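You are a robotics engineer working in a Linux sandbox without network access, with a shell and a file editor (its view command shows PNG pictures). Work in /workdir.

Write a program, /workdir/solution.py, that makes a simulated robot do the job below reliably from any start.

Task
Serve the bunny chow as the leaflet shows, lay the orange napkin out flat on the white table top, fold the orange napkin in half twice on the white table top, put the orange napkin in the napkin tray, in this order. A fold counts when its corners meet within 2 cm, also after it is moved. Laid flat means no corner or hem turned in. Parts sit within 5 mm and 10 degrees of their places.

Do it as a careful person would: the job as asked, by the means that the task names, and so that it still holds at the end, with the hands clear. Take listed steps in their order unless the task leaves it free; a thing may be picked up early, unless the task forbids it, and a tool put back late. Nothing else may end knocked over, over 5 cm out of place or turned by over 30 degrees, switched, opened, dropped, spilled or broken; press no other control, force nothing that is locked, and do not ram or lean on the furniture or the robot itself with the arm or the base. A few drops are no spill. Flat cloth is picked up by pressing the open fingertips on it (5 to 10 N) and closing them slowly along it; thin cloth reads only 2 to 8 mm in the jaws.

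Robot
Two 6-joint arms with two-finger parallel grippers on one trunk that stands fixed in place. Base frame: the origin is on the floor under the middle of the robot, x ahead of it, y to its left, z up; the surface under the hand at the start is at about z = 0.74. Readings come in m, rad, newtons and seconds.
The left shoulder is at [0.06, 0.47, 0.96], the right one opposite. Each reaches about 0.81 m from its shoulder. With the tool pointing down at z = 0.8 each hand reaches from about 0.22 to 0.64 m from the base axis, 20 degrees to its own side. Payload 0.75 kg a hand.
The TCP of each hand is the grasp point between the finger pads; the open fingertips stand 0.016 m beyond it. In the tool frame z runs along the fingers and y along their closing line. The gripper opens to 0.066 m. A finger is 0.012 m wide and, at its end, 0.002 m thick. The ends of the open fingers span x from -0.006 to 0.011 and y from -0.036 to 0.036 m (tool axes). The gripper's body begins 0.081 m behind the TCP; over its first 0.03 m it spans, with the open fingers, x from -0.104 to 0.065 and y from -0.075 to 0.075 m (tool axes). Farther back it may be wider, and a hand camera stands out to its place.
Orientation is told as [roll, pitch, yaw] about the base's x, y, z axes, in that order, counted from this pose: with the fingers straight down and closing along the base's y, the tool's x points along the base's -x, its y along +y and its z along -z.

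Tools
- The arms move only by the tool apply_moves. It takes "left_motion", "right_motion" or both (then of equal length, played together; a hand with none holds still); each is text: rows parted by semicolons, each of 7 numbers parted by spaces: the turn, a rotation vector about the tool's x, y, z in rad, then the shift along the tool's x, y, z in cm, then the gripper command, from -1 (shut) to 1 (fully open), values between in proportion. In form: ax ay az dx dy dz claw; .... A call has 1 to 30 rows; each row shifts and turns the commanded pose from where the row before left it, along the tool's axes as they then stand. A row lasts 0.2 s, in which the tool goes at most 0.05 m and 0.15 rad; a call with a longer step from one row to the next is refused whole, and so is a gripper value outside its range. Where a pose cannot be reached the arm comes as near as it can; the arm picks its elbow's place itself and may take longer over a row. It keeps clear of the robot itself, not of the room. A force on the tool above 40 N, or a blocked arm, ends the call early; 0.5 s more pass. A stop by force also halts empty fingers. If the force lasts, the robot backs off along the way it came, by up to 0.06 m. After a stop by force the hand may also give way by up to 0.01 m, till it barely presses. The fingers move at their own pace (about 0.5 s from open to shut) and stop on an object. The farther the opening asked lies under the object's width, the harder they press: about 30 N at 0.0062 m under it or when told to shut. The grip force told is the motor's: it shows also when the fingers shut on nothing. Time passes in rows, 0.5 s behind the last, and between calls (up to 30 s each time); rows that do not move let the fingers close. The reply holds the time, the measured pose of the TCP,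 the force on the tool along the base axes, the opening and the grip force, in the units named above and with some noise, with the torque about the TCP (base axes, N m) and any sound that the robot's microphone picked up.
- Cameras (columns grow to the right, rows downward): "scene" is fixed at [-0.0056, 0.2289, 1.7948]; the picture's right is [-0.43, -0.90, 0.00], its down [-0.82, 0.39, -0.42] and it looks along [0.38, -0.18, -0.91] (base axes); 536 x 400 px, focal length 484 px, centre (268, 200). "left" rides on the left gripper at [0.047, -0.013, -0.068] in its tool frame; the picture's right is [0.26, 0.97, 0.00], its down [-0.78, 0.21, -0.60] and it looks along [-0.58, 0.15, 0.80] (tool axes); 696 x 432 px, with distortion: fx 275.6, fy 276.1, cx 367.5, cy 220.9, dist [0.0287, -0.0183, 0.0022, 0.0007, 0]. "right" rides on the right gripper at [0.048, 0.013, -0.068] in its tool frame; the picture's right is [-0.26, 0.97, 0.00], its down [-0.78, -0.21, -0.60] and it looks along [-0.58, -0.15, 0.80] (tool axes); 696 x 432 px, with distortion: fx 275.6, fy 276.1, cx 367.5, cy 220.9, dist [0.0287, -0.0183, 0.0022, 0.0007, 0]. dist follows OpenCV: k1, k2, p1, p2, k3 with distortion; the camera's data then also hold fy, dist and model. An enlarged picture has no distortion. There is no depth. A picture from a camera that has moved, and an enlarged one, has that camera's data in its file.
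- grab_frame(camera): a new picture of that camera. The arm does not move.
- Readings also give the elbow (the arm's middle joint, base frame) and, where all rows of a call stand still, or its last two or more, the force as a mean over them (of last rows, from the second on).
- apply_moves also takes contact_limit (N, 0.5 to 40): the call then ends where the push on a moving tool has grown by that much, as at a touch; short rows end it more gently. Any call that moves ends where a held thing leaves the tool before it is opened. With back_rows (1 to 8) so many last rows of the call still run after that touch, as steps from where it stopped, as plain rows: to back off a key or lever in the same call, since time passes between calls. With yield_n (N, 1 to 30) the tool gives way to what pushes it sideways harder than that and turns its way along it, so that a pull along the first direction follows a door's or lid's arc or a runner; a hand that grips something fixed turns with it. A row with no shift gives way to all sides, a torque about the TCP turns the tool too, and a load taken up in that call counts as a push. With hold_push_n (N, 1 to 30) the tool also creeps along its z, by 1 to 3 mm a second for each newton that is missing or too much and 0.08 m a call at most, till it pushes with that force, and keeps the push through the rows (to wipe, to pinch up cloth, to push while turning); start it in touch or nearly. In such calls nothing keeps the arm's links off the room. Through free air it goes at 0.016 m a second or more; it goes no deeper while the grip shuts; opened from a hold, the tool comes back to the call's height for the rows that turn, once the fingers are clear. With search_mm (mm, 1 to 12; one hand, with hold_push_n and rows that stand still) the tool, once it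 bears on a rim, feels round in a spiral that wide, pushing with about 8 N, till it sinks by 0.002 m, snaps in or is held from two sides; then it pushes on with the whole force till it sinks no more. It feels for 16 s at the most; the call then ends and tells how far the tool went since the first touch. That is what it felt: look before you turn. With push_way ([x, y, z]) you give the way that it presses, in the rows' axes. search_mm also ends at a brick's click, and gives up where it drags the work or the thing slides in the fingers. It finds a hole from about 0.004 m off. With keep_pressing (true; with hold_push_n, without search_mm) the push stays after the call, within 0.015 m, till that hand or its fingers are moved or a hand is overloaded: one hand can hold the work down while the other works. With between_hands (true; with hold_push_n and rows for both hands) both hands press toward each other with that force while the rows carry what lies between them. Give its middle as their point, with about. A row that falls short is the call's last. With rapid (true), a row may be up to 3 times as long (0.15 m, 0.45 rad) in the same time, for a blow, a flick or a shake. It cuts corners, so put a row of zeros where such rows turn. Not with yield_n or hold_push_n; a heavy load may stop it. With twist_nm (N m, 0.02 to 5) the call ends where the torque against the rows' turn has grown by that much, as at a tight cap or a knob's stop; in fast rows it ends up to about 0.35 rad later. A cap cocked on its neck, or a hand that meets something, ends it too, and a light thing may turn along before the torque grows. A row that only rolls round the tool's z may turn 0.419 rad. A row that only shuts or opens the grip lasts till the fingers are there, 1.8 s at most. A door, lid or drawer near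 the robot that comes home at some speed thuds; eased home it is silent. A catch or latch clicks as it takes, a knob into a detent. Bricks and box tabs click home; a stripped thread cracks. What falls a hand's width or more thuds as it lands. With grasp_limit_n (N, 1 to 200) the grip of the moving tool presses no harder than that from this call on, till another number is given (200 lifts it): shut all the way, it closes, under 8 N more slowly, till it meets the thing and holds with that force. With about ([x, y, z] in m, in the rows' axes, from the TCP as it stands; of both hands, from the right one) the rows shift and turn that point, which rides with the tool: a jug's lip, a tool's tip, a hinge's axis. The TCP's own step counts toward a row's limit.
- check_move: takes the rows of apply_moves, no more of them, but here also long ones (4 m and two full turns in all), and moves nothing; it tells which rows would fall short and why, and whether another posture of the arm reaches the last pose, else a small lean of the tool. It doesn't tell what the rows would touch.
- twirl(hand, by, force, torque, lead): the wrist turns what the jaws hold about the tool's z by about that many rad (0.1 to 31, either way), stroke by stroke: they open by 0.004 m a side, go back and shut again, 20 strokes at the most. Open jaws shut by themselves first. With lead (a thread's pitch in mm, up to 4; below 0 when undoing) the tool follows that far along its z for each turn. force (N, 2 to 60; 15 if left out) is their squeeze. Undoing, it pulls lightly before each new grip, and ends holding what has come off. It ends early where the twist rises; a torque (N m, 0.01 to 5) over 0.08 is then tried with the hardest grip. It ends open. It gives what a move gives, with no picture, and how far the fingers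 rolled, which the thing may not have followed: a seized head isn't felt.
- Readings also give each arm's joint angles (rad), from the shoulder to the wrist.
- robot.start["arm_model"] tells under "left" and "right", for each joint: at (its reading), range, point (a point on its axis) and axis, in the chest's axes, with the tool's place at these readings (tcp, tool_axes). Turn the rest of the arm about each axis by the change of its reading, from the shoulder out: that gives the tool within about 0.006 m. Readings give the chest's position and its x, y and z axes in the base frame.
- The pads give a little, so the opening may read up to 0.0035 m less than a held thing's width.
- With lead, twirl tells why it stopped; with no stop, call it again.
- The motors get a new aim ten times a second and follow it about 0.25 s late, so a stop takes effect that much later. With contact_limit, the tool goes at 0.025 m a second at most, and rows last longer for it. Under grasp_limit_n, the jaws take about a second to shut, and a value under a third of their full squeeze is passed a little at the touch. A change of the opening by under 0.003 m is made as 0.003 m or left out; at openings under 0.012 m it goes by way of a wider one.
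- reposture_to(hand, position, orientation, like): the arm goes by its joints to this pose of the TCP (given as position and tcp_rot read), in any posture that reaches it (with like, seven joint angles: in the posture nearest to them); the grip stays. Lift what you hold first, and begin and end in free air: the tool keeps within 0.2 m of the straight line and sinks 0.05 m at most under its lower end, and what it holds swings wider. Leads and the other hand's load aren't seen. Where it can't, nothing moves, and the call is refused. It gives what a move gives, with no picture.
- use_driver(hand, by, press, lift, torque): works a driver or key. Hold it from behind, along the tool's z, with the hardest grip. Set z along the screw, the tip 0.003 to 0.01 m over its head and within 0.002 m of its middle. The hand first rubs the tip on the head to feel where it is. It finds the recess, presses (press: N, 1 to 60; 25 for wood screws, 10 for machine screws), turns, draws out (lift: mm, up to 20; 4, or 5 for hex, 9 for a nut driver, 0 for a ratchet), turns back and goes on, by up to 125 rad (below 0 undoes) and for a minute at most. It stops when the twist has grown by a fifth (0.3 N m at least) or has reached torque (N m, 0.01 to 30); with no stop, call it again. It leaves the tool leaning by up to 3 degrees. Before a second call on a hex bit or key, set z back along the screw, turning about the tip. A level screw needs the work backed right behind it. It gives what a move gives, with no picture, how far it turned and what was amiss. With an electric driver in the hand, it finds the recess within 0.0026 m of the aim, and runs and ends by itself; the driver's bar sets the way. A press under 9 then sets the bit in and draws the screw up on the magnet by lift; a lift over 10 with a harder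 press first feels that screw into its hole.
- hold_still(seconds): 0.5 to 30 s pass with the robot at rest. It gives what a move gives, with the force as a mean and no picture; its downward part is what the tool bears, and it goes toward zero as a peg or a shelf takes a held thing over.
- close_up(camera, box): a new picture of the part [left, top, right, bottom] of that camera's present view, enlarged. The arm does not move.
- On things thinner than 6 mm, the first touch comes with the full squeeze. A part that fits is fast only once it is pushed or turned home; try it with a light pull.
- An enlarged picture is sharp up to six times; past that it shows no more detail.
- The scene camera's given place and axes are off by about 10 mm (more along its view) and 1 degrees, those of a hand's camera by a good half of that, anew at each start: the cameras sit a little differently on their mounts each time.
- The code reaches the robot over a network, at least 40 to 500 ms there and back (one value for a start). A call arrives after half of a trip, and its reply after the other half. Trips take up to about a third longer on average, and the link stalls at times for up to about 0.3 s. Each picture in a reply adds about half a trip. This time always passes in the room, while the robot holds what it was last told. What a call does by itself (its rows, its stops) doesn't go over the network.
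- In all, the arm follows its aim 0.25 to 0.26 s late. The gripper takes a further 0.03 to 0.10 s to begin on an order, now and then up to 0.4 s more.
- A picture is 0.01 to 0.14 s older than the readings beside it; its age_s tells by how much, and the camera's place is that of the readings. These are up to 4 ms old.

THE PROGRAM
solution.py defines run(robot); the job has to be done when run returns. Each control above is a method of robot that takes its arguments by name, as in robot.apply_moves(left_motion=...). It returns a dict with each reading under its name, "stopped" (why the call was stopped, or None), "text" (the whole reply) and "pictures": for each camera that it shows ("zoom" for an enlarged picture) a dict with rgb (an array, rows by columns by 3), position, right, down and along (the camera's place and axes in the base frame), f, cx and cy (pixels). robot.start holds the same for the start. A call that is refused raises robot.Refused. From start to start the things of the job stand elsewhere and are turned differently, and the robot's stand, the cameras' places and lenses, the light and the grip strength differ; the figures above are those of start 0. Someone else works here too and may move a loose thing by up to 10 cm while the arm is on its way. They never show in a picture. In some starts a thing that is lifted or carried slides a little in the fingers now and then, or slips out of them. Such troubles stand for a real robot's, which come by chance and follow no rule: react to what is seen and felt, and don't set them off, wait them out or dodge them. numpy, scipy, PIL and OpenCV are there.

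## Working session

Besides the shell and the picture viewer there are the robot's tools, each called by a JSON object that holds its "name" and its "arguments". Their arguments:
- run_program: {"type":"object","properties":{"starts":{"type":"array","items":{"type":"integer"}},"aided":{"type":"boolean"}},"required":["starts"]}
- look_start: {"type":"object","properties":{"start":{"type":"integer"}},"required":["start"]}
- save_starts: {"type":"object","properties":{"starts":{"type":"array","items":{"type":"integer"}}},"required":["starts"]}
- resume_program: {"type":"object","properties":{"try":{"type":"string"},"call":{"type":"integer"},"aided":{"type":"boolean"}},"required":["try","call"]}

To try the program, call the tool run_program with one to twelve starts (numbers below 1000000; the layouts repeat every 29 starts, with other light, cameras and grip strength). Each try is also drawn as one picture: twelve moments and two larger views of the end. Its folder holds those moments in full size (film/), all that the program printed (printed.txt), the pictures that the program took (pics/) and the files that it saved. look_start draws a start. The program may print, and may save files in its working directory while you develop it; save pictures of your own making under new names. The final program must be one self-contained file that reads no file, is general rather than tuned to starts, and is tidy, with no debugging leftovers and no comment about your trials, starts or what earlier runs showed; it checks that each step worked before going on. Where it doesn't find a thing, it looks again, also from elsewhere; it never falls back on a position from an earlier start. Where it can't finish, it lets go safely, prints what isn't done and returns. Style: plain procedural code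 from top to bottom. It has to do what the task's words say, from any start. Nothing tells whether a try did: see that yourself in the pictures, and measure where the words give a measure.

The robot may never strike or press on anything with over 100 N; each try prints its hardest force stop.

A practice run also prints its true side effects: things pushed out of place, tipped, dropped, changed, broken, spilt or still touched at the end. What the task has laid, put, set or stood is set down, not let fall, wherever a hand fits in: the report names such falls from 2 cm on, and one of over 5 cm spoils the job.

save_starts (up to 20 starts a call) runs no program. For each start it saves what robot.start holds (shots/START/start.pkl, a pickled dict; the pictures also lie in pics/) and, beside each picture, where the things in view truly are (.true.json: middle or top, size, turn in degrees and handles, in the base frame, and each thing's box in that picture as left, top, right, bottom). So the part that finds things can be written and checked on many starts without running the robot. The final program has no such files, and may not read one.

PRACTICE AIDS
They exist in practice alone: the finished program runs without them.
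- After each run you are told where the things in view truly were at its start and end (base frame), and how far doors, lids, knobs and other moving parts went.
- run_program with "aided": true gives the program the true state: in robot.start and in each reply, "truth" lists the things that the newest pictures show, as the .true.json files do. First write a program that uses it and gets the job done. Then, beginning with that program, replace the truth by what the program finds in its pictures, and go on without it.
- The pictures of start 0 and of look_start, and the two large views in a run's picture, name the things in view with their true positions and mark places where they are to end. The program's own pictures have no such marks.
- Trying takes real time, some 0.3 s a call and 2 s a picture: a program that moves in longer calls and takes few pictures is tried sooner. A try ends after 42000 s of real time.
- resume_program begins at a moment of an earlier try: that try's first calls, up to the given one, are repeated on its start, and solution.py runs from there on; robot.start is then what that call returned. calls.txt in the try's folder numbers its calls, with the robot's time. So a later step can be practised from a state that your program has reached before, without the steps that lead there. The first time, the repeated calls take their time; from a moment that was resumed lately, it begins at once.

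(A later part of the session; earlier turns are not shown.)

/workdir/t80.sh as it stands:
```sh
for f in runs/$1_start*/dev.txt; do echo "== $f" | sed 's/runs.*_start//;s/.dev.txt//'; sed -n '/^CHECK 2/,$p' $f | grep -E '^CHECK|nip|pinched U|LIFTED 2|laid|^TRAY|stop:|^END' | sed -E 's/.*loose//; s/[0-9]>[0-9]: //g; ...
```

{"name": "run_program", "arguments": {"starts": [118,119,120,98,101,96,100,115,109,92,99,110], "aided": true}}

```text
start 118: the program ran to its end; ended at 759 s after 520 calls; force stops 0; side effects: none; picture: runs/195_start118/film.png
truly, at the start (base frame, m): serving board middle [0.314, -0.221, 0.748], turned 91.0 degrees; curry-filled loaf middle [0.547, -0.224, 0.77], turned 0.0 degrees; bread plug middle [0.465, -0.168, 0.752], turned 75.0 degrees; sambal spoon middle [0.489, -0.012, 0.746], turned 53.0 degrees; carrot sambal dish middle [0.495, -0.325, 0.756], turned 16.0 degrees; chutney dish middle [0.372, -0.393, 0.756], turned 81.0 degrees; raita dish middle [0.533, -0.417, 0.756], turned -43.0 degrees; orange napkin middle [0.443, 0.175, 0.763], its own corners [[0.427, 0.206, 0.741], [0.385, 0.115, 0.762], [0.442, 0.046, 0.741], [0.521, 0.225, 0.744]], 27% lying open; white table top top [0.506, 0.04, 0.74], turned -90.0 degrees; tray top [0.346, 0.463, 0.745], turned -79.0 degrees; leaflet middle [0.714, -0.152, 0.873], turned -89.0 degrees
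truly, at the end (base frame, m): serving board middle [0.32, -0.283, 0.748], turned 92.0 degrees; curry-filled loaf middle [0.323, -0.347, 0.779], turned 92.0 degrees; bread plug middle [0.323, -0.348, 0.812], turned 92.0 degrees; sambal spoon middle [0.374, -0.243, 0.755], turned 92.0 degrees; carrot sambal dish middle [0.27, -0.272, 0.765], turned 122.0 degrees; chutney dish middle [0.267, -0.209, 0.765], turned 172.0 degrees; raita dish middle [0.323, -0.24, 0.765], turned 63.0 degrees; orange napkin middle [0.344, 0.452, 0.748], its own corners [[0.29, 0.366, 0.746], [0.303, 0.364, 0.747], [0.303, 0.369, 0.746], [0.285, 0.373, 0.748]], 28% lying open; white table top top [0.506, 0.04, 0.74], turned -90.0 degrees; tray top [0.346, 0.463, 0.745], turned -79.0 degrees; napkin tray middle [0.346, 0.463, 0.754], turned -79.0 degrees

start 119: the program ran to its end; ended at 551 s after 384 calls; force stops 0; side effects: none; picture: runs/195_start119/film.png
truly, at the start (base frame, m): serving board middle [0.263, -0.196, 0.748], turned -91.0 degrees; curry-filled loaf middle [0.436, -0.282, 0.77], turned 85.0 degrees; bread plug middle [0.407, 0.0, 0.752], turned 158.0 degrees; sambal spoon middle [0.424, -0.1, 0.746], turned -175.0 degrees; carrot sambal dish middle [0.399, -0.385, 0.756], turned -76.0 degrees; chutney dish middle [0.389, -0.163, 0.756], turned 176.0 degrees; raita dish middle [0.343, -0.473, 0.756], turned 29.0 degrees; orange napkin middle [0.373, 0.183, 0.758], its own corners [[0.348, 0.197, 0.741], [0.331, 0.107, 0.746], [0.41, 0.06, 0.743], [0.429, 0.27, 0.741]], 30% lying open; white table top top [0.456, 0.04, 0.74], turned -90.0 degrees; tray top [0.365, 0.44, 0.745], turned -117.0 degrees; leaflet middle [0.654, -0.123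, 0.873], turned -88.0 degrees
truly, at the end (base frame, m): serving board middle [0.278, -0.282, 0.748], turned -91.0 degrees; curry-filled loaf middle [0.279, -0.219, 0.779], turned 89.0 degrees; bread plug middle [0.281, -0.219, 0.812], turned 89.0 degrees; sambal spoon middle [0.22, -0.323, 0.755], turned -91.0 degrees; carrot sambal dish middle [0.327, -0.295, 0.765], turned -63.0 degrees; chutney dish middle [0.327, -0.358, 0.765], turned 84.0 degrees; raita dish middle [0.274, -0.327, 0.765], turned 117.0 degrees; orange napkin middle [0.382, 0.04, 0.742], its own corners [[0.251, 0.195, 0.741], [0.229, -0.097, 0.741], [0.512, -0.115, 0.747], [0.537, 0.171, 0.744]], 97% lying open; white table top top [0.456, 0.04, 0.74], turned -90.0 degrees; napkin tray middle [0.365, 0.44, 0.754], turned -117.0 degrees; leaflet middle [0.654, -0.123, 0.873], turned -88.0 degrees

start 120: the program ran to its end; ended at 875 s after 575 calls; force stops 0; side effects: none; picture: runs/195_start120/film.png
truly, at the start (base frame, m): serving board middle [0.306, -0.225, 0.748], turned -90.0 degrees; curry-filled loaf middle [0.489, -0.283, 0.77], turned -157.0 degrees; bread plug middle [0.54, -0.162, 0.752], turned 11.0 degrees; sambal spoon middle [0.498, -0.047, 0.746], turned 32.0 degrees; carrot sambal dish middle [0.386, -0.446, 0.756], turned -2.0 degrees; chutney dish middle [0.38, -0.026, 0.756], turned 93.0 degrees; raita dish middle [0.306, -0.435, 0.756], turned -119.0 degrees; orange napkin middle [0.464, 0.106, 0.757], its own corners [[0.443, 0.14, 0.74], [0.389, 0.057, 0.761], [0.429, -0.034, 0.742], [0.568, 0.156, 0.741]], 36% lying open; white table top top [0.506, -0.01, 0.74], turned -90.0 degrees; tray top [0.449, 0.347, 0.745], turned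 -73.0 degrees; leaflet middle [0.716, -0.152, 0.873], turned -88.0 degrees; napkin tray middle [0.449, 0.347, 0.754], turned -73.0 degrees
truly, at the end (base frame, m): serving board middle [0.31, -0.282, 0.748], turned -89.0 degrees; curry-filled loaf middle [0.31, -0.218, 0.779], turned 91.0 degrees; bread plug middle [0.311, -0.22, 0.816], turned -89.0 degrees; sambal spoon middle [0.256, -0.323, 0.755], turned -88.0 degrees; carrot sambal dish middle [0.36, -0.293, 0.765], turned -76.0 degrees; chutney dish middle [0.361, -0.356, 0.765], turned 5.0 degrees; raita dish middle [0.307, -0.327, 0.765], turned -89.0 degrees; orange napkin middle [0.45, 0.338, 0.749], its own corners [[0.404, 0.253, 0.756], [0.435, 0.251, 0.764], [0.387, 0.26, 0.749], [0.399, 0.26, 0.753]], 28% lying open; white table top top [0.506, -0.01, 0.74], turned -90.0 degrees; tray top [0.449, 0.347, 0.745], turned -73.0 degrees; napkin tray middle [0.449, 0.347, 0.754], turned -73.0 degrees

start 98: the program ran to its end; ended at 1013 s after 579 calls; force stops 0; side effects: none; picture: runs/195_start98/film.png
truly, at the start (base frame, m): serving board middle [0.331, -0.171, 0.748], turned -87.0 degrees; curry-filled loaf middle [0.585, -0.171, 0.77], turned 12.0 degrees; bread plug middle [0.614, -0.347, 0.752], turned -130.0 degrees; sambal spoon middle [0.515, -0.032, 0.746], turned 78.0 degrees; carrot sambal dish middle [0.469, -0.132, 0.756], turned 95.0 degrees; chutney dish middle [0.465, -0.326, 0.756], turned -104.0 degrees; raita dish middle [0.425, -0.479, 0.756], turned -96.0 degrees; orange napkin middle [0.429, 0.175, 0.762], its own corners [[0.419, 0.213, 0.741], [0.424, 0.091, 0.744], [0.427, 0.04, 0.741], [0.511, 0.244, 0.744]], 28% lying open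; white table top top [0.556, 0.04, 0.74], turned -90.0 degrees; tray top [0.355, 0.346, 0.745], turned -91.0 degrees; leaflet middle [0.761, -0.127, 0.873], turned -90.0 degrees; napkin tray middle [0.355, 0.346, 0.754], turned -91.0 degrees
truly, at the end (base frame, m): serving board middle [0.334, -0.275, 0.748], turned -89.0 degrees; curry-filled loaf middle [0.333, -0.212, 0.779], turned -89.0 degrees; bread plug middle [0.334, -0.213, 0.812], turned 92.0 degrees; sambal spoon middle [0.28, -0.315, 0.755], turned -88.0 degrees; carrot sambal dish middle [0.383, -0.285, 0.765], turned 110.0 degrees; chutney dish middle [0.386, -0.35, 0.765], turned 159.0 degrees; raita dish middle [0.331, -0.32, 0.765], turned -126.0 degrees; orange napkin middle [0.385, 0.02, 0.745], its own corners [[0.486, 0.008, 0.741], [0.412, 0.027, 0.741], [0.445, -0.057, 0.741], [0.451, -0.058, 0.744]], 29% lying open; white table top top [0.556, 0.04, 0.74], turned -90.0 degrees; tray top [0.355, 0.346, 0.745], turned -91.0 degrees; napkin tray middle [0.355, 0.346, 0.754], turned -91.0 degrees; leaflet middle [0.761, -0.127, 0.873], turned -90.0 degrees

start 101: the program ran to its end; ended at 962 s after 542 calls; force stops 0; side effects: none; picture: runs/195_start101/film.png
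truly, at the start (base frame, m): serving board middle [0.342, -0.11, 0.748], turned -89.0 degrees; curry-filled loaf middle [0.513, -0.287, 0.77], turned -31.0 degrees; bread plug middle [0.606, -0.083, 0.752], turned 174.0 degrees; sambal spoon middle [0.574, 0.01, 0.746], turned -164.0 degrees; carrot sambal dish middle [0.433, -0.435, 0.756], turned -149.0 degrees; chutney dish middle [0.612, -0.211, 0.756], turned -106.0 degrees; raita dish middle [0.633, -0.367, 0.756], turned -51.0 degrees; orange napkin middle [0.487, 0.172, 0.758], its own corners [[0.466, 0.178, 0.74], [0.434, 0.091, 0.757], [0.5, 0.05, 0.741], [0.572, 0.255, 0.741]], 31% lying open; white table top top [0.556, 0.04, 0.74], turned -90.0 degrees; tray top [0.516, 0.475, 0.745], turned -113.0 degrees
truly, at the end (base frame, m): serving board middle [0.355, -0.276, 0.748], turned -86.0 degrees; curry-filled loaf middle [0.35, -0.213, 0.779], turned 94.0 degrees; bread plug middle [0.351, -0.211, 0.812], turned -86.0 degrees; sambal spoon middle [0.301, -0.321, 0.755], turned -88.0 degrees; carrot sambal dish middle [0.405, -0.284, 0.765], turned -146.0 degrees; chutney dish middle [0.41, -0.347, 0.765], turned -179.0 degrees; raita dish middle [0.353, -0.319, 0.765], turned -48.0 degrees; orange napkin middle [0.371, -0.005, 0.744], its own corners [[0.447, -0.073, 0.743], [0.443, -0.073, 0.742], [0.43, -0.079, 0.744], [0.441, -0.072, 0.745]], 26% lying open; white table top top [0.556, 0.04, 0.74], turned -90.0 degrees; tray top [0.516, 0.475, 0.745], turned -113.0 degrees; napkin tray middle [0.516, 0.475, 0.754], turned -113.0 degrees; leaflet middle [0.765, -0.085, 0.873], turned -92.0 degrees

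start 96: the program ran to its end; ended at 787 s after 525 calls; force stops 0; side effects: none; picture: runs/195_start96/film.png
truly, at the start (base frame, m): serving board middle [0.245, -0.292, 0.748], turned -82.0 degrees; curry-filled loaf middle [0.466, -0.352, 0.77], turned 116.0 degrees; bread plug middle [0.443, -0.255, 0.752], turned 169.0 degrees; sambal spoon middle [0.468, -0.148, 0.746], turned 15.0 degrees; carrot sambal dish middle [0.403, -0.448, 0.756], turned 95.0 degrees; chutney dish middle [0.485, -0.489, 0.756], turned 12.0 degrees; raita dish middle [0.353, -0.537, 0.756], turned -30.0 degrees; orange napkin middle [0.353, 0.073, 0.758], its own corners [[0.319, 0.087, 0.741], [0.363, -0.029, 0.757], [0.4, -0.047, 0.741], [0.4, 0.174, 0.741]], 33% lying open; white table top top [0.456, -0.06, 0.74], turned -90.0 degrees; tray top [0.358, 0.328, 0.745], turned -99.0 degrees; leaflet middle [0.644, -0.21, 0.873], turned -90.0 degrees; napkin tray middle [0.358, 0.328, 0.754], turned -99.0 degrees
truly, at the end (base frame, m): serving board middle [0.275, -0.289, 0.748], turned -82.0 degrees; curry-filled loaf middle [0.268, -0.227, 0.779], turned -82.0 degrees; bread plug middle [0.269, -0.228, 0.812], turned -82.0 degrees; sambal spoon middle [0.224, -0.336, 0.755], turned -82.0 degrees; carrot sambal dish middle [0.325, -0.295, 0.765], turned 13.0 degrees; chutney dish middle [0.335, -0.358, 0.765], turned -70.0 degrees; raita dish middle [0.278, -0.333, 0.765], turned -128.0 degrees; orange napkin middle [0.354, 0.325, 0.748], its own corners [[0.28, 0.26, 0.752], [0.28, 0.256, 0.75], [0.271, 0.276, 0.746], [0.274, 0.271, 0.754]], 27% lying open; white table top top [0.456, -0.06, 0.74], turned -90.0 degrees; tray top [0.358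, 0.328, 0.745], turned -99.0 degrees; napkin tray middle [0.358, 0.328, 0.754], turned -99.0 degrees

start 100: the program ran to its end; ended at 1017 s after 600 calls; force stops 0; side effects: none; picture: runs/195_start100/film.png
truly, at the start (base frame, m): serving board middle [0.319, -0.219, 0.748], turned -88.0 degrees; curry-filled loaf middle [0.512, -0.316, 0.77], turned -111.0 degrees; bread plug middle [0.318, -0.527, 0.752], turned -5.0 degrees; sambal spoon middle [0.523, -0.102, 0.746], turned -70.0 degrees; carrot sambal dish middle [0.562, -0.445, 0.756], turned 80.0 degrees; chutney dish middle [0.366, -0.397, 0.756], turned -163.0 degrees; raita dish middle [0.291, -0.387, 0.756], turned 123.0 degrees; orange napkin middle [0.392, 0.056, 0.756], its own corners [[0.351, 0.074, 0.74], [0.337, 0.007, 0.755], [0.47, -0.067, 0.741], [0.454, 0.163, 0.743]], 35% lying open; white table top top [0.506, -0.01, 0.74], turned -90.0 degrees; tray top [0.331, 0.303, 0.745], turned -92.0 degrees; leaflet middle [0.692, -0.094, 0.873], turned -95.0 degrees; napkin tray middle [0.331, 0.303, 0.754], turned -92.0 degrees
truly, at the end (base frame, m): serving board middle [0.323, -0.304, 0.748], turned -87.0 degrees; curry-filled loaf middle [0.319, -0.241, 0.779], turned 93.0 degrees; bread plug middle [0.32, -0.241, 0.812], turned 93.0 degrees; sambal spoon middle [0.27, -0.346, 0.755], turned -87.0 degrees; carrot sambal dish middle [0.373, -0.313, 0.765], turned 84.0 degrees; chutney dish middle [0.377, -0.377, 0.765], turned 111.0 degrees; raita dish middle [0.321, -0.348, 0.765], turned 68.0 degrees; orange napkin middle [0.328, 0.296, 0.748], its own corners [[0.251, 0.226, 0.747], [0.278, 0.21, 0.746], [0.249, 0.242, 0.746], [0.25, 0.24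, 0.748]], 28% lying open; white table top top [0.506, -0.01, 0.74], turned -90.0 degrees; tray top [0.331, 0.303, 0.745], turned -92.0 degrees; napkin tray middle [0.331, 0.303, 0.754], turned -92.0 degrees

start 115: the program ran to its end; ended at 875 s after 546 calls; force stops 0; side effects: none; picture: runs/195_start115/film.png
truly, at the start (base frame, m): serving board middle [0.245, -0.225, 0.748], turned -81.0 degrees; curry-filled loaf middle [0.487, -0.409, 0.77], turned 21.0 degrees; bread plug middle [0.398, -0.298, 0.752], turned 39.0 degrees; sambal spoon middle [0.42, -0.154, 0.746], turned 109.0 degrees; carrot sambal dish middle [0.228, -0.439, 0.756], turned -165.0 degrees; chutney dish middle [0.511, -0.301, 0.756], turned 32.0 degrees; raita dish middle [0.501, -0.161, 0.756], turned -27.0 degrees; orange napkin middle [0.323, 0.099, 0.759], its own corners [[0.299, 0.117, 0.74], [0.271, 0.044, 0.749], [0.338, -0.029, 0.741], [0.404, 0.162, 0.741]], 30% lying open; white table top top [0.456, -0.01, 0.74], turned -90.0 degrees; tray top [0.395, 0.43, 0.745], turned -99.0 degrees; leaflet middle [0.663, -0.126, 0.873], turned -90.0 degrees
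truly, at the end (base frame, m): serving board middle [0.298, -0.278, 0.748], turned -79.0 degrees; curry-filled loaf middle [0.285, -0.216, 0.779], turned 101.0 degrees; bread plug middle [0.286, -0.218, 0.812], turned 102.0 degrees; sambal spoon middle [0.25, -0.33, 0.755], turned -79.0 degrees; carrot sambal dish middle [0.349, -0.28, 0.765], turned 130.0 degrees; chutney dish middle [0.361, -0.343, 0.765], turned -47.0 degrees; raita dish middle [0.302, -0.322, 0.765], turned -122.0 degrees; orange napkin middle [0.388, 0.424, 0.748], its own corners [[0.31, 0.364, 0.747], [0.307, 0.367, 0.747], [0.307, 0.371, 0.746], [0.311, 0.366, 0.749]], 26% lying open; white table top top [0.456, -0.01, 0.74], turned -90.0 degrees; tray top [0.395, 0.43, 0.745], turned -99.0 degrees; napkin tray middle [0.395, 0.43, 0.754], turned -99.0 degrees

start 109: the program ran to its end; ended at 842 s after 463 calls; force stops 0; side effects: none; picture: runs/195_start109/film.png
truly, at the start (base frame, m): serving board middle [0.325, -0.299, 0.748], turned -81.0 degrees; curry-filled loaf middle [0.277, -0.521, 0.77], turned -167.0 degrees; bread plug middle [0.429, -0.491, 0.752], turned 92.0 degrees; sambal spoon middle [0.514, -0.201, 0.746], turned 0.0 degrees; carrot sambal dish middle [0.568, -0.402, 0.756], turned 98.0 degrees; chutney dish middle [0.485, -0.295, 0.756], turned -160.0 degrees; raita dish middle [0.476, -0.378, 0.756], turned -80.0 degrees; orange napkin middle [0.421, 0.041, 0.76], its own corners [[0.404, 0.067, 0.74], [0.37, 0.008, 0.746], [0.425, -0.1, 0.746], [0.503, 0.092, 0.741]], 31% lying open; white table top top [0.506, -0.06, 0.74], turned -90.0 degrees; tray top [0.304, 0.348, 0.745], turned -91.0 degrees; leaflet middle [0.705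, -0.26, 0.873], turned -90.0 degrees
truly, at the end (base frame, m): serving board middle [0.327, -0.298, 0.748], turned -82.0 degrees; curry-filled loaf middle [0.319, -0.235, 0.779], turned 99.0 degrees; bread plug middle [0.32, -0.236, 0.812], turned -82.0 degrees; carrot sambal dish middle [0.378, -0.303, 0.765], turned 61.0 degrees; chutney dish middle [0.386, -0.365, 0.765], turned 116.0 degrees; orange napkin middle [0.38, 0.036, 0.742], its own corners [[0.276, 0.172, 0.758], [0.277, -0.11, 0.744], [0.518, -0.106, 0.743], [0.493, 0.142, 0.741]], 78% lying open; white table top top [0.506, -0.06, 0.74], turned -90.0 degrees; napkin tray middle [0.304, 0.348, 0.754], turned -91.0 degrees

start 92: the program ran to its end; ended at 811 s after 493 calls; force stops 0; side effects: none; picture: runs/195_start92/film.png
truly, at the start (base frame, m): serving board middle [0.328, -0.271, 0.748], turned -88.0 degrees; curry-filled loaf middle [0.518, -0.321, 0.77], turned -5.0 degrees; bread plug middle [0.603, -0.318, 0.752], turned -85.0 degrees; sambal spoon middle [0.504, -0.141, 0.746], turned 44.0 degrees; carrot sambal dish middle [0.59, -0.513, 0.756], turned 118.0 degrees; chutney dish middle [0.546, -0.425, 0.756], turned -122.0 degrees; raita dish middle [0.296, -0.529, 0.756], turned -164.0 degrees; orange napkin middle [0.461, 0.053, 0.763], its own corners [[0.442, 0.082, 0.74], [0.4, 0.023, 0.754], [0.485, -0.08, 0.741], [0.515, 0.132, 0.743]], 29% lying open; white table top top [0.556, -0.06, 0.74], turned -90.0 degrees; tray top [0.428, 0.373, 0.745], turned -123.0 degrees; leaflet middle [0.758, -0.249, 0.873], turned -88.0 degrees; napkin tray middle [0.428, 0.373, 0.754], turned -123.0 degrees
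truly, at the end (base frame, m): serving board middle [0.329, -0.283, 0.748], turned -88.0 degrees; curry-filled loaf middle [0.329, -0.218, 0.779], turned -88.0 degrees; bread plug middle [0.33, -0.218, 0.812], turned 93.0 degrees; sambal spoon middle [0.276, -0.323, 0.755], turned -86.0 degrees; carrot sambal dish middle [0.379, -0.293, 0.765], turned 31.0 degrees; chutney dish middle [0.381, -0.357, 0.765], turned 151.0 degrees; raita dish middle [0.327, -0.328, 0.765], turned 137.0 degrees; orange napkin middle [0.376, 0.024, 0.742], its own corners [[0.233, 0.167, 0.741], [0.235, -0.12, 0.741], [0.521, -0.127, 0.741], [0.518, 0.164, 0.746]], 96% lying open; white table top top [0.556, -0.06, 0.74], turned -90.0 degrees; tray top [0.428, 0.373, 0.745], turned -123.0 degrees; leaflet middle [0.758, -0.249, 0.873], turned -88.0 degrees; napkin tray middle [0.428, 0.373, 0.754], turned -123.0 degrees

start 99: the program ran to its end; ended at 913 s after 543 calls; force stops 0; side effects: none; picture: runs/195_start99/film.png
truly, at the start (base frame, m): serving board middle [0.354, -0.242, 0.748], turned -80.0 degrees; curry-filled loaf middle [0.327, -0.578, 0.77], turned -21.0 degrees; bread plug middle [0.589, -0.322, 0.752], turned -62.0 degrees; sambal spoon middle [0.563, -0.186, 0.746], turned -64.0 degrees; carrot sambal dish middle [0.591, -0.488, 0.756], turned -33.0 degrees; chutney dish middle [0.441, -0.539, 0.756], turned 61.0 degrees; raita dish middle [0.382, -0.466, 0.756], turned 83.0 degrees; orange napkin middle [0.511, 0.106, 0.76], its own corners [[0.489, 0.116, 0.74], [0.452, 0.057, 0.756], [0.509, -0.024, 0.741], [0.598, 0.18, 0.744]], 30% lying open; white table top top [0.556, -0.06, 0.74], turned -90.0 degrees; tray top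 [0.466, 0.298, 0.745], turned -106.0 degrees; napkin tray middle [0.466, 0.298, 0.754], turned -106.0 degrees; leaflet middle [0.754, -0.231, 0.873], turned -89.0 degrees
truly, at the end (base frame, m): serving board middle [0.368, -0.332, 0.748], turned -79.0 degrees; curry-filled loaf middle [0.357, -0.271, 0.779], turned 101.0 degrees; bread plug middle [0.358, -0.272, 0.812], turned 101.0 degrees; sambal spoon middle [0.319, -0.383, 0.755], turned -80.0 degrees; carrot sambal dish middle [0.419, -0.335, 0.765], turned -113.0 degrees; chutney dish middle [0.431, -0.397, 0.765], turned -18.0 degrees; raita dish middle [0.372, -0.376, 0.765], turned -176.0 degrees; orange napkin middle [0.458, 0.292, 0.748], its own corners [[0.373, 0.238, 0.746], [0.37, 0.241, 0.746], [0.372, 0.257, 0.746], [0.377, 0.252, 0.754]], 27% lying open; white table top top [0.556, -0.06, 0.74], turned -90.0 degrees; tray top [0.466, 0.298, 0.745], turned -106.0 degrees; napkin tray middle [0.466, 0.298, 0.754], turned -106.0 degrees

start 110: the program ran to its end; ended at 1065 s after 611 calls; force stops 0; side effects: none; picture: runs/195_start110/film.png
truly, at the start (base frame, m): serving board middle [0.319, -0.168, 0.748], turned -90.0 degrees; curry-filled loaf middle [0.472, -0.209, 0.77], turned 47.0 degrees; bread plug middle [0.565, -0.223, 0.752], turned -6.0 degrees; sambal spoon middle [0.52, -0.091, 0.746], turned -44.0 degrees; carrot sambal dish middle [0.483, -0.301, 0.756], turned -108.0 degrees; chutney dish middle [0.401, -0.406, 0.756], turned -93.0 degrees; raita dish middle [0.527, -0.397, 0.756], turned -157.0 degrees; orange napkin middle [0.445, 0.194, 0.76], its own corners [[0.427, 0.22, 0.741], [0.451, 0.106, 0.748], [0.458, 0.061, 0.741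], [0.512, 0.27, 0.744]], 27% lying open; white table top top [0.506, 0.04, 0.74], turned -90.0 degrees; tray top [0.443, 0.449, 0.745], turned -110.0 degrees
truly, at the end (base frame, m): serving board middle [0.32, -0.273, 0.748], turned -89.0 degrees; curry-filled loaf middle [0.32, -0.209, 0.779], turned -89.0 degrees; bread plug middle [0.318, -0.21, 0.812], turned 91.0 degrees; sambal spoon middle [0.263, -0.315, 0.755], turned -91.0 degrees; carrot sambal dish middle [0.369, -0.284, 0.765], turned -137.0 degrees; chutney dish middle [0.371, -0.349, 0.765], turned 178.0 degrees; raita dish middle [0.316, -0.318, 0.765], turned 114.0 degrees; orange napkin middle [0.432, 0.064, 0.756], its own corners [[0.508, 0.074, 0.741], [0.381, 0.089, 0.741], [0.38, 0.07, 0.741], [0.504, 0.053, 0.743]], 21% lying open; white table top top [0.506, 0.04, 0.74], turned -90.0 degrees; tray top [0.443, 0.449, 0.745], turned -110.0 degrees; napkin tray middle [0.443, 0.449, 0.754], turned -110.0 degrees; leaflet middle [0.702, -0.207, 0.873], turned -90.0 degrees
```

```bash
cd /workdir; bash t80.sh 195
```

```text
== 100
 |CHECK 2 true 5 excess [-1. 2.] unfilled 0.035 hump 5
 [15,14] nip [4.5/3,3.9/0] nip [4.2/4,3.9/0] nip [3.6/9,3.9/0] | U 31 L 21  |seen [[124,122],[127,122]] true [117 124 123 128] [0.0036,0.0039] True | [15,15] [486] the held thing left 
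 nip [4.8/3,3.3/1] [488] the held thing left 
 nip [4.5/4,3.3/1] [490] the held thing left 
 nip [4.5/3,3.3/1] nip [4.5/4,3.3/1] [494] the held thing left 
 nip [2.4/20,3.3/1] | U 28 L 25  |seen [[117,118],[124,119]] true [114 122 121 122] [0.0045,0.0033] True | laid [45,33] -36,-26,0 -20,2,0 -21,-4,1 max 45 | laid [45,33] -37,-28,0 -19,1,0 -21,-7,2 max 46 |CHECK 4 true 47 excess [ 3. 11.] unfilled 0.095 hump 18 |TRAY max 43 |TRAY max 43 |Not done: napkin laid flat,first fold,second fold,napkin in the tray,board back in its place |END 1016.0
== 101
 |CHECK 2 true 2 excess [0. 1.] unfilled 0.039 hump 4
 [15,15] nip [3.4/7,3.2/3] | U 36 L 36  |seen [[119,119],[125,119]] true [122 114 122 117] [0.0034,0.0032] True | laid [34,32] -18,-9,-4 -22,-7,-3 -20,-9,-2 max 24 | laid [34,32] -13,-5,-2 -17,-5,-1 -14,-7,1 max 18 |CHECK 4 true 18 excess [1. 1.] unfilled 0.033 hump 13 |Not done: napkin laid flat,first fold,second fold,napkin in the tray,board back in its place |END 960.7
== 109

== 110
 |CHECK 2 true 5 excess [ 1. -2.] unfilled 0.036 hump 4
 [16,16] nip [3.6/0,3.6/1] | U 50 L 31  |seen [[127,127],[120,126]] true [110 113 115 129] [0.0036,0.0036] True
 [16,16] nip [3.9/0,3.9/0] | U 31 L 25  |seen [[127,129],[127,136]] true [117 129 124 139] [0.0039,0.0039] True
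 [16,16] nip [3.6/0,3.6/0] | U 27 L 10  |seen [[129,132],[126,137]] true [117 126 120 151] [0.0036,0.0036] False
 [15,14] nip [3.9/0,3.6/0] | U 21 L 11  |seen [[131,130],[134,137]] true [115 127 129 144] [0.0039,0.0036] True | laid [39,36] -4,-18,0 -127,20,0 -119,40,2 max 128 | laid [39,36] -4,-18,0 -127,20,0 -119,40,2 max 128 |CHECK 4 true 128 excess [-5. 28.] unfilled 0.301 hump 3 |Not done: napkin laid flat,first fold,second fold,napkin in the tray,board back in its place |END 1064.1
== 115
 |CHECK 2 true 4 excess [-1. 1.] unfilled 0.038 hump 4
 [14,16] nip [3.3/9,3.5/3] | U 33 L 32  |seen [[119,117],[125,118]] true [120 113 120 116] [0.0034,0.0034] True | laid [34,39] -9,-2,-1 -14,-4,-1 -11,-4,1 max 15 | laid [34,39] -7,0,0 -11,-4,0 -10,-6,1 max 12 |CHECK 4 true 13 excess [1. 2.] unfilled 0.045 hump 10 |TRAY max 8 |Not done: napkin laid flat,first fold,second fold,napkin in the tray,board back in its place |END 874.9
== 118
 |CHECK 2 true 4 excess [-1. 0.] unfilled 0.020 hump 5
 [16,15] nip [4.1/5,3.7/0] | U 31 L 27  |seen [[121,123],[124,125]] true [123 120 119 125] [0.0041,0.0039] True | laid [41,39] -12,2,0 -50,54,0 -45,60,1 max 75 | laid [41,39] -15,-2,0 -62,47,0 -57,53,1 max 78 |CHECK 4 true 79 excess [-1. 8.] unfilled 0.081 hump 12 |TRAY max 20 |Not done: napkin laid flat,first fold,second fold,napkin in the tray,board back in its place |END 758.4
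== 119

== 120
 |CHECK 2 true 27 excess [1. 3.] unfilled 0.049 hump 13
 [15,16] nip [4.7/4,3.7/0] nip [4.7/4,4.0/0] nip [4.7/4,4.0/0] nip [4.3/4,4.0/0] nip [4.3/4,4.0/0] [429] the held thing left 
 nip [2.5/22,4.0/0] | U 27 L 22  |seen [[115,122],[135,129]] true [122 122 119 131] [0.0025,0.004] True | [15,15] [487] the held thing left 
 nip [4.7/4,3.4/1] [489] the held thing left 
 nip [2.8/16,3.4/0] | U 53 L 42  | [491] the held thing left  |seen [[126,121],[123,114]] true [101 110 96 102] [0.0047,0.0034] True | laid [47,34] -18,-47,15 -13,-15,8 -17,-18,10 max 53 | laid [47,34] -20,-47,15 -14,-15,7 -17,-18,10 max 54 |CHECK 4 true 53 excess [ 7. 13.] unfilled 0.094 hump 12 |TRAY max 51 |Not done: napkin laid flat,first fold,second fold,napkin in the tray,board back in its place |END 874.8
== 92

== 96
 |CHECK 2 true 4 excess [-1. 1.] unfilled 0.042 hump 6
 [15,14] nip [3.8/8,3.7/0] | U 33 L 32  |seen [[120,118],[125,122]] true [120 115 123 117] [0.0038,0.0035] True | laid [38,35] -14,-9,1 -13,-1,4 -9,4,4 max 16 | laid [38,34] -56,-13,-8 -55,-13,-6 -56,-3,-6 max 58 |CHECK 4 true 57 excess [1. 5.] unfilled 0.110 hump 14 |TRAY max 22 |Not done: napkin laid flat,first fold,second fold,napkin in the tray,board back in its place |END 786.6
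== 98
 |CHECK 2 true 10 excess [-3. 4.] unfilled 0.046 hump 8
 [16,16] nip [4.6/5,4.2/2] [448] the held thing left 
 nip [4.6/4,3.8/1] nip [4.2/6,3.8/0] nip [4.2/5,3.8/0] [454] the held thing left 
 nip [2.7/32,3.8/0] | U 62 L 34  |seen [[132,123],[117,118]] true [101 104 115 119] [0.0042,0.0038] True
 [14,15] nip [3.0/0,3.0/0] | U 18 L 9  |seen [[122,120],[130,130]] true [117 123 130 135] [0.003,0.003] True | laid [30,30] 34,-74,-1 -38,-58,0 -8,1,3 max 86 | laid [34,30] 36,-83,0 -37,-69,0 -7,1,3 max 94 |CHECK 4 true 94 excess [27. 34.] unfilled 0.232 hump 13 |Not done: napkin laid flat,first fold,second fold,napkin in the tray,board back in its place |END 1011.9
== 99
 |CHECK 2 true 5 excess [-1. 2.] unfilled 0.043 hump 5 | [16,16] [437] the held thing left 
 nip [4.8/4,3.2/2] nip [4.0/7,3.2/1] [441] the held thing left 
 nip [2.6/22,3.2/2] | U 32 L 32  | [442] the held thing left  |seen [[121,119],[126,122]] true [119 116 123 119] [0.0044,0.0032] True | [449] the held thing left  | laid [32,34] -3,12,0 -14,6,0 -5,-1,8 max 15 | laid [32,24] -9,11,0 -13,9,0 -8,-6,6 max 18 |CHECK 4 true 17 excess [1. 7.] unfilled 0.091 hump 15 |TRAY max 19 |TRAY max 19 |Not done: napkin laid flat,first fold,second fold,napkin in the tray,board back in its place |END 912.0
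```

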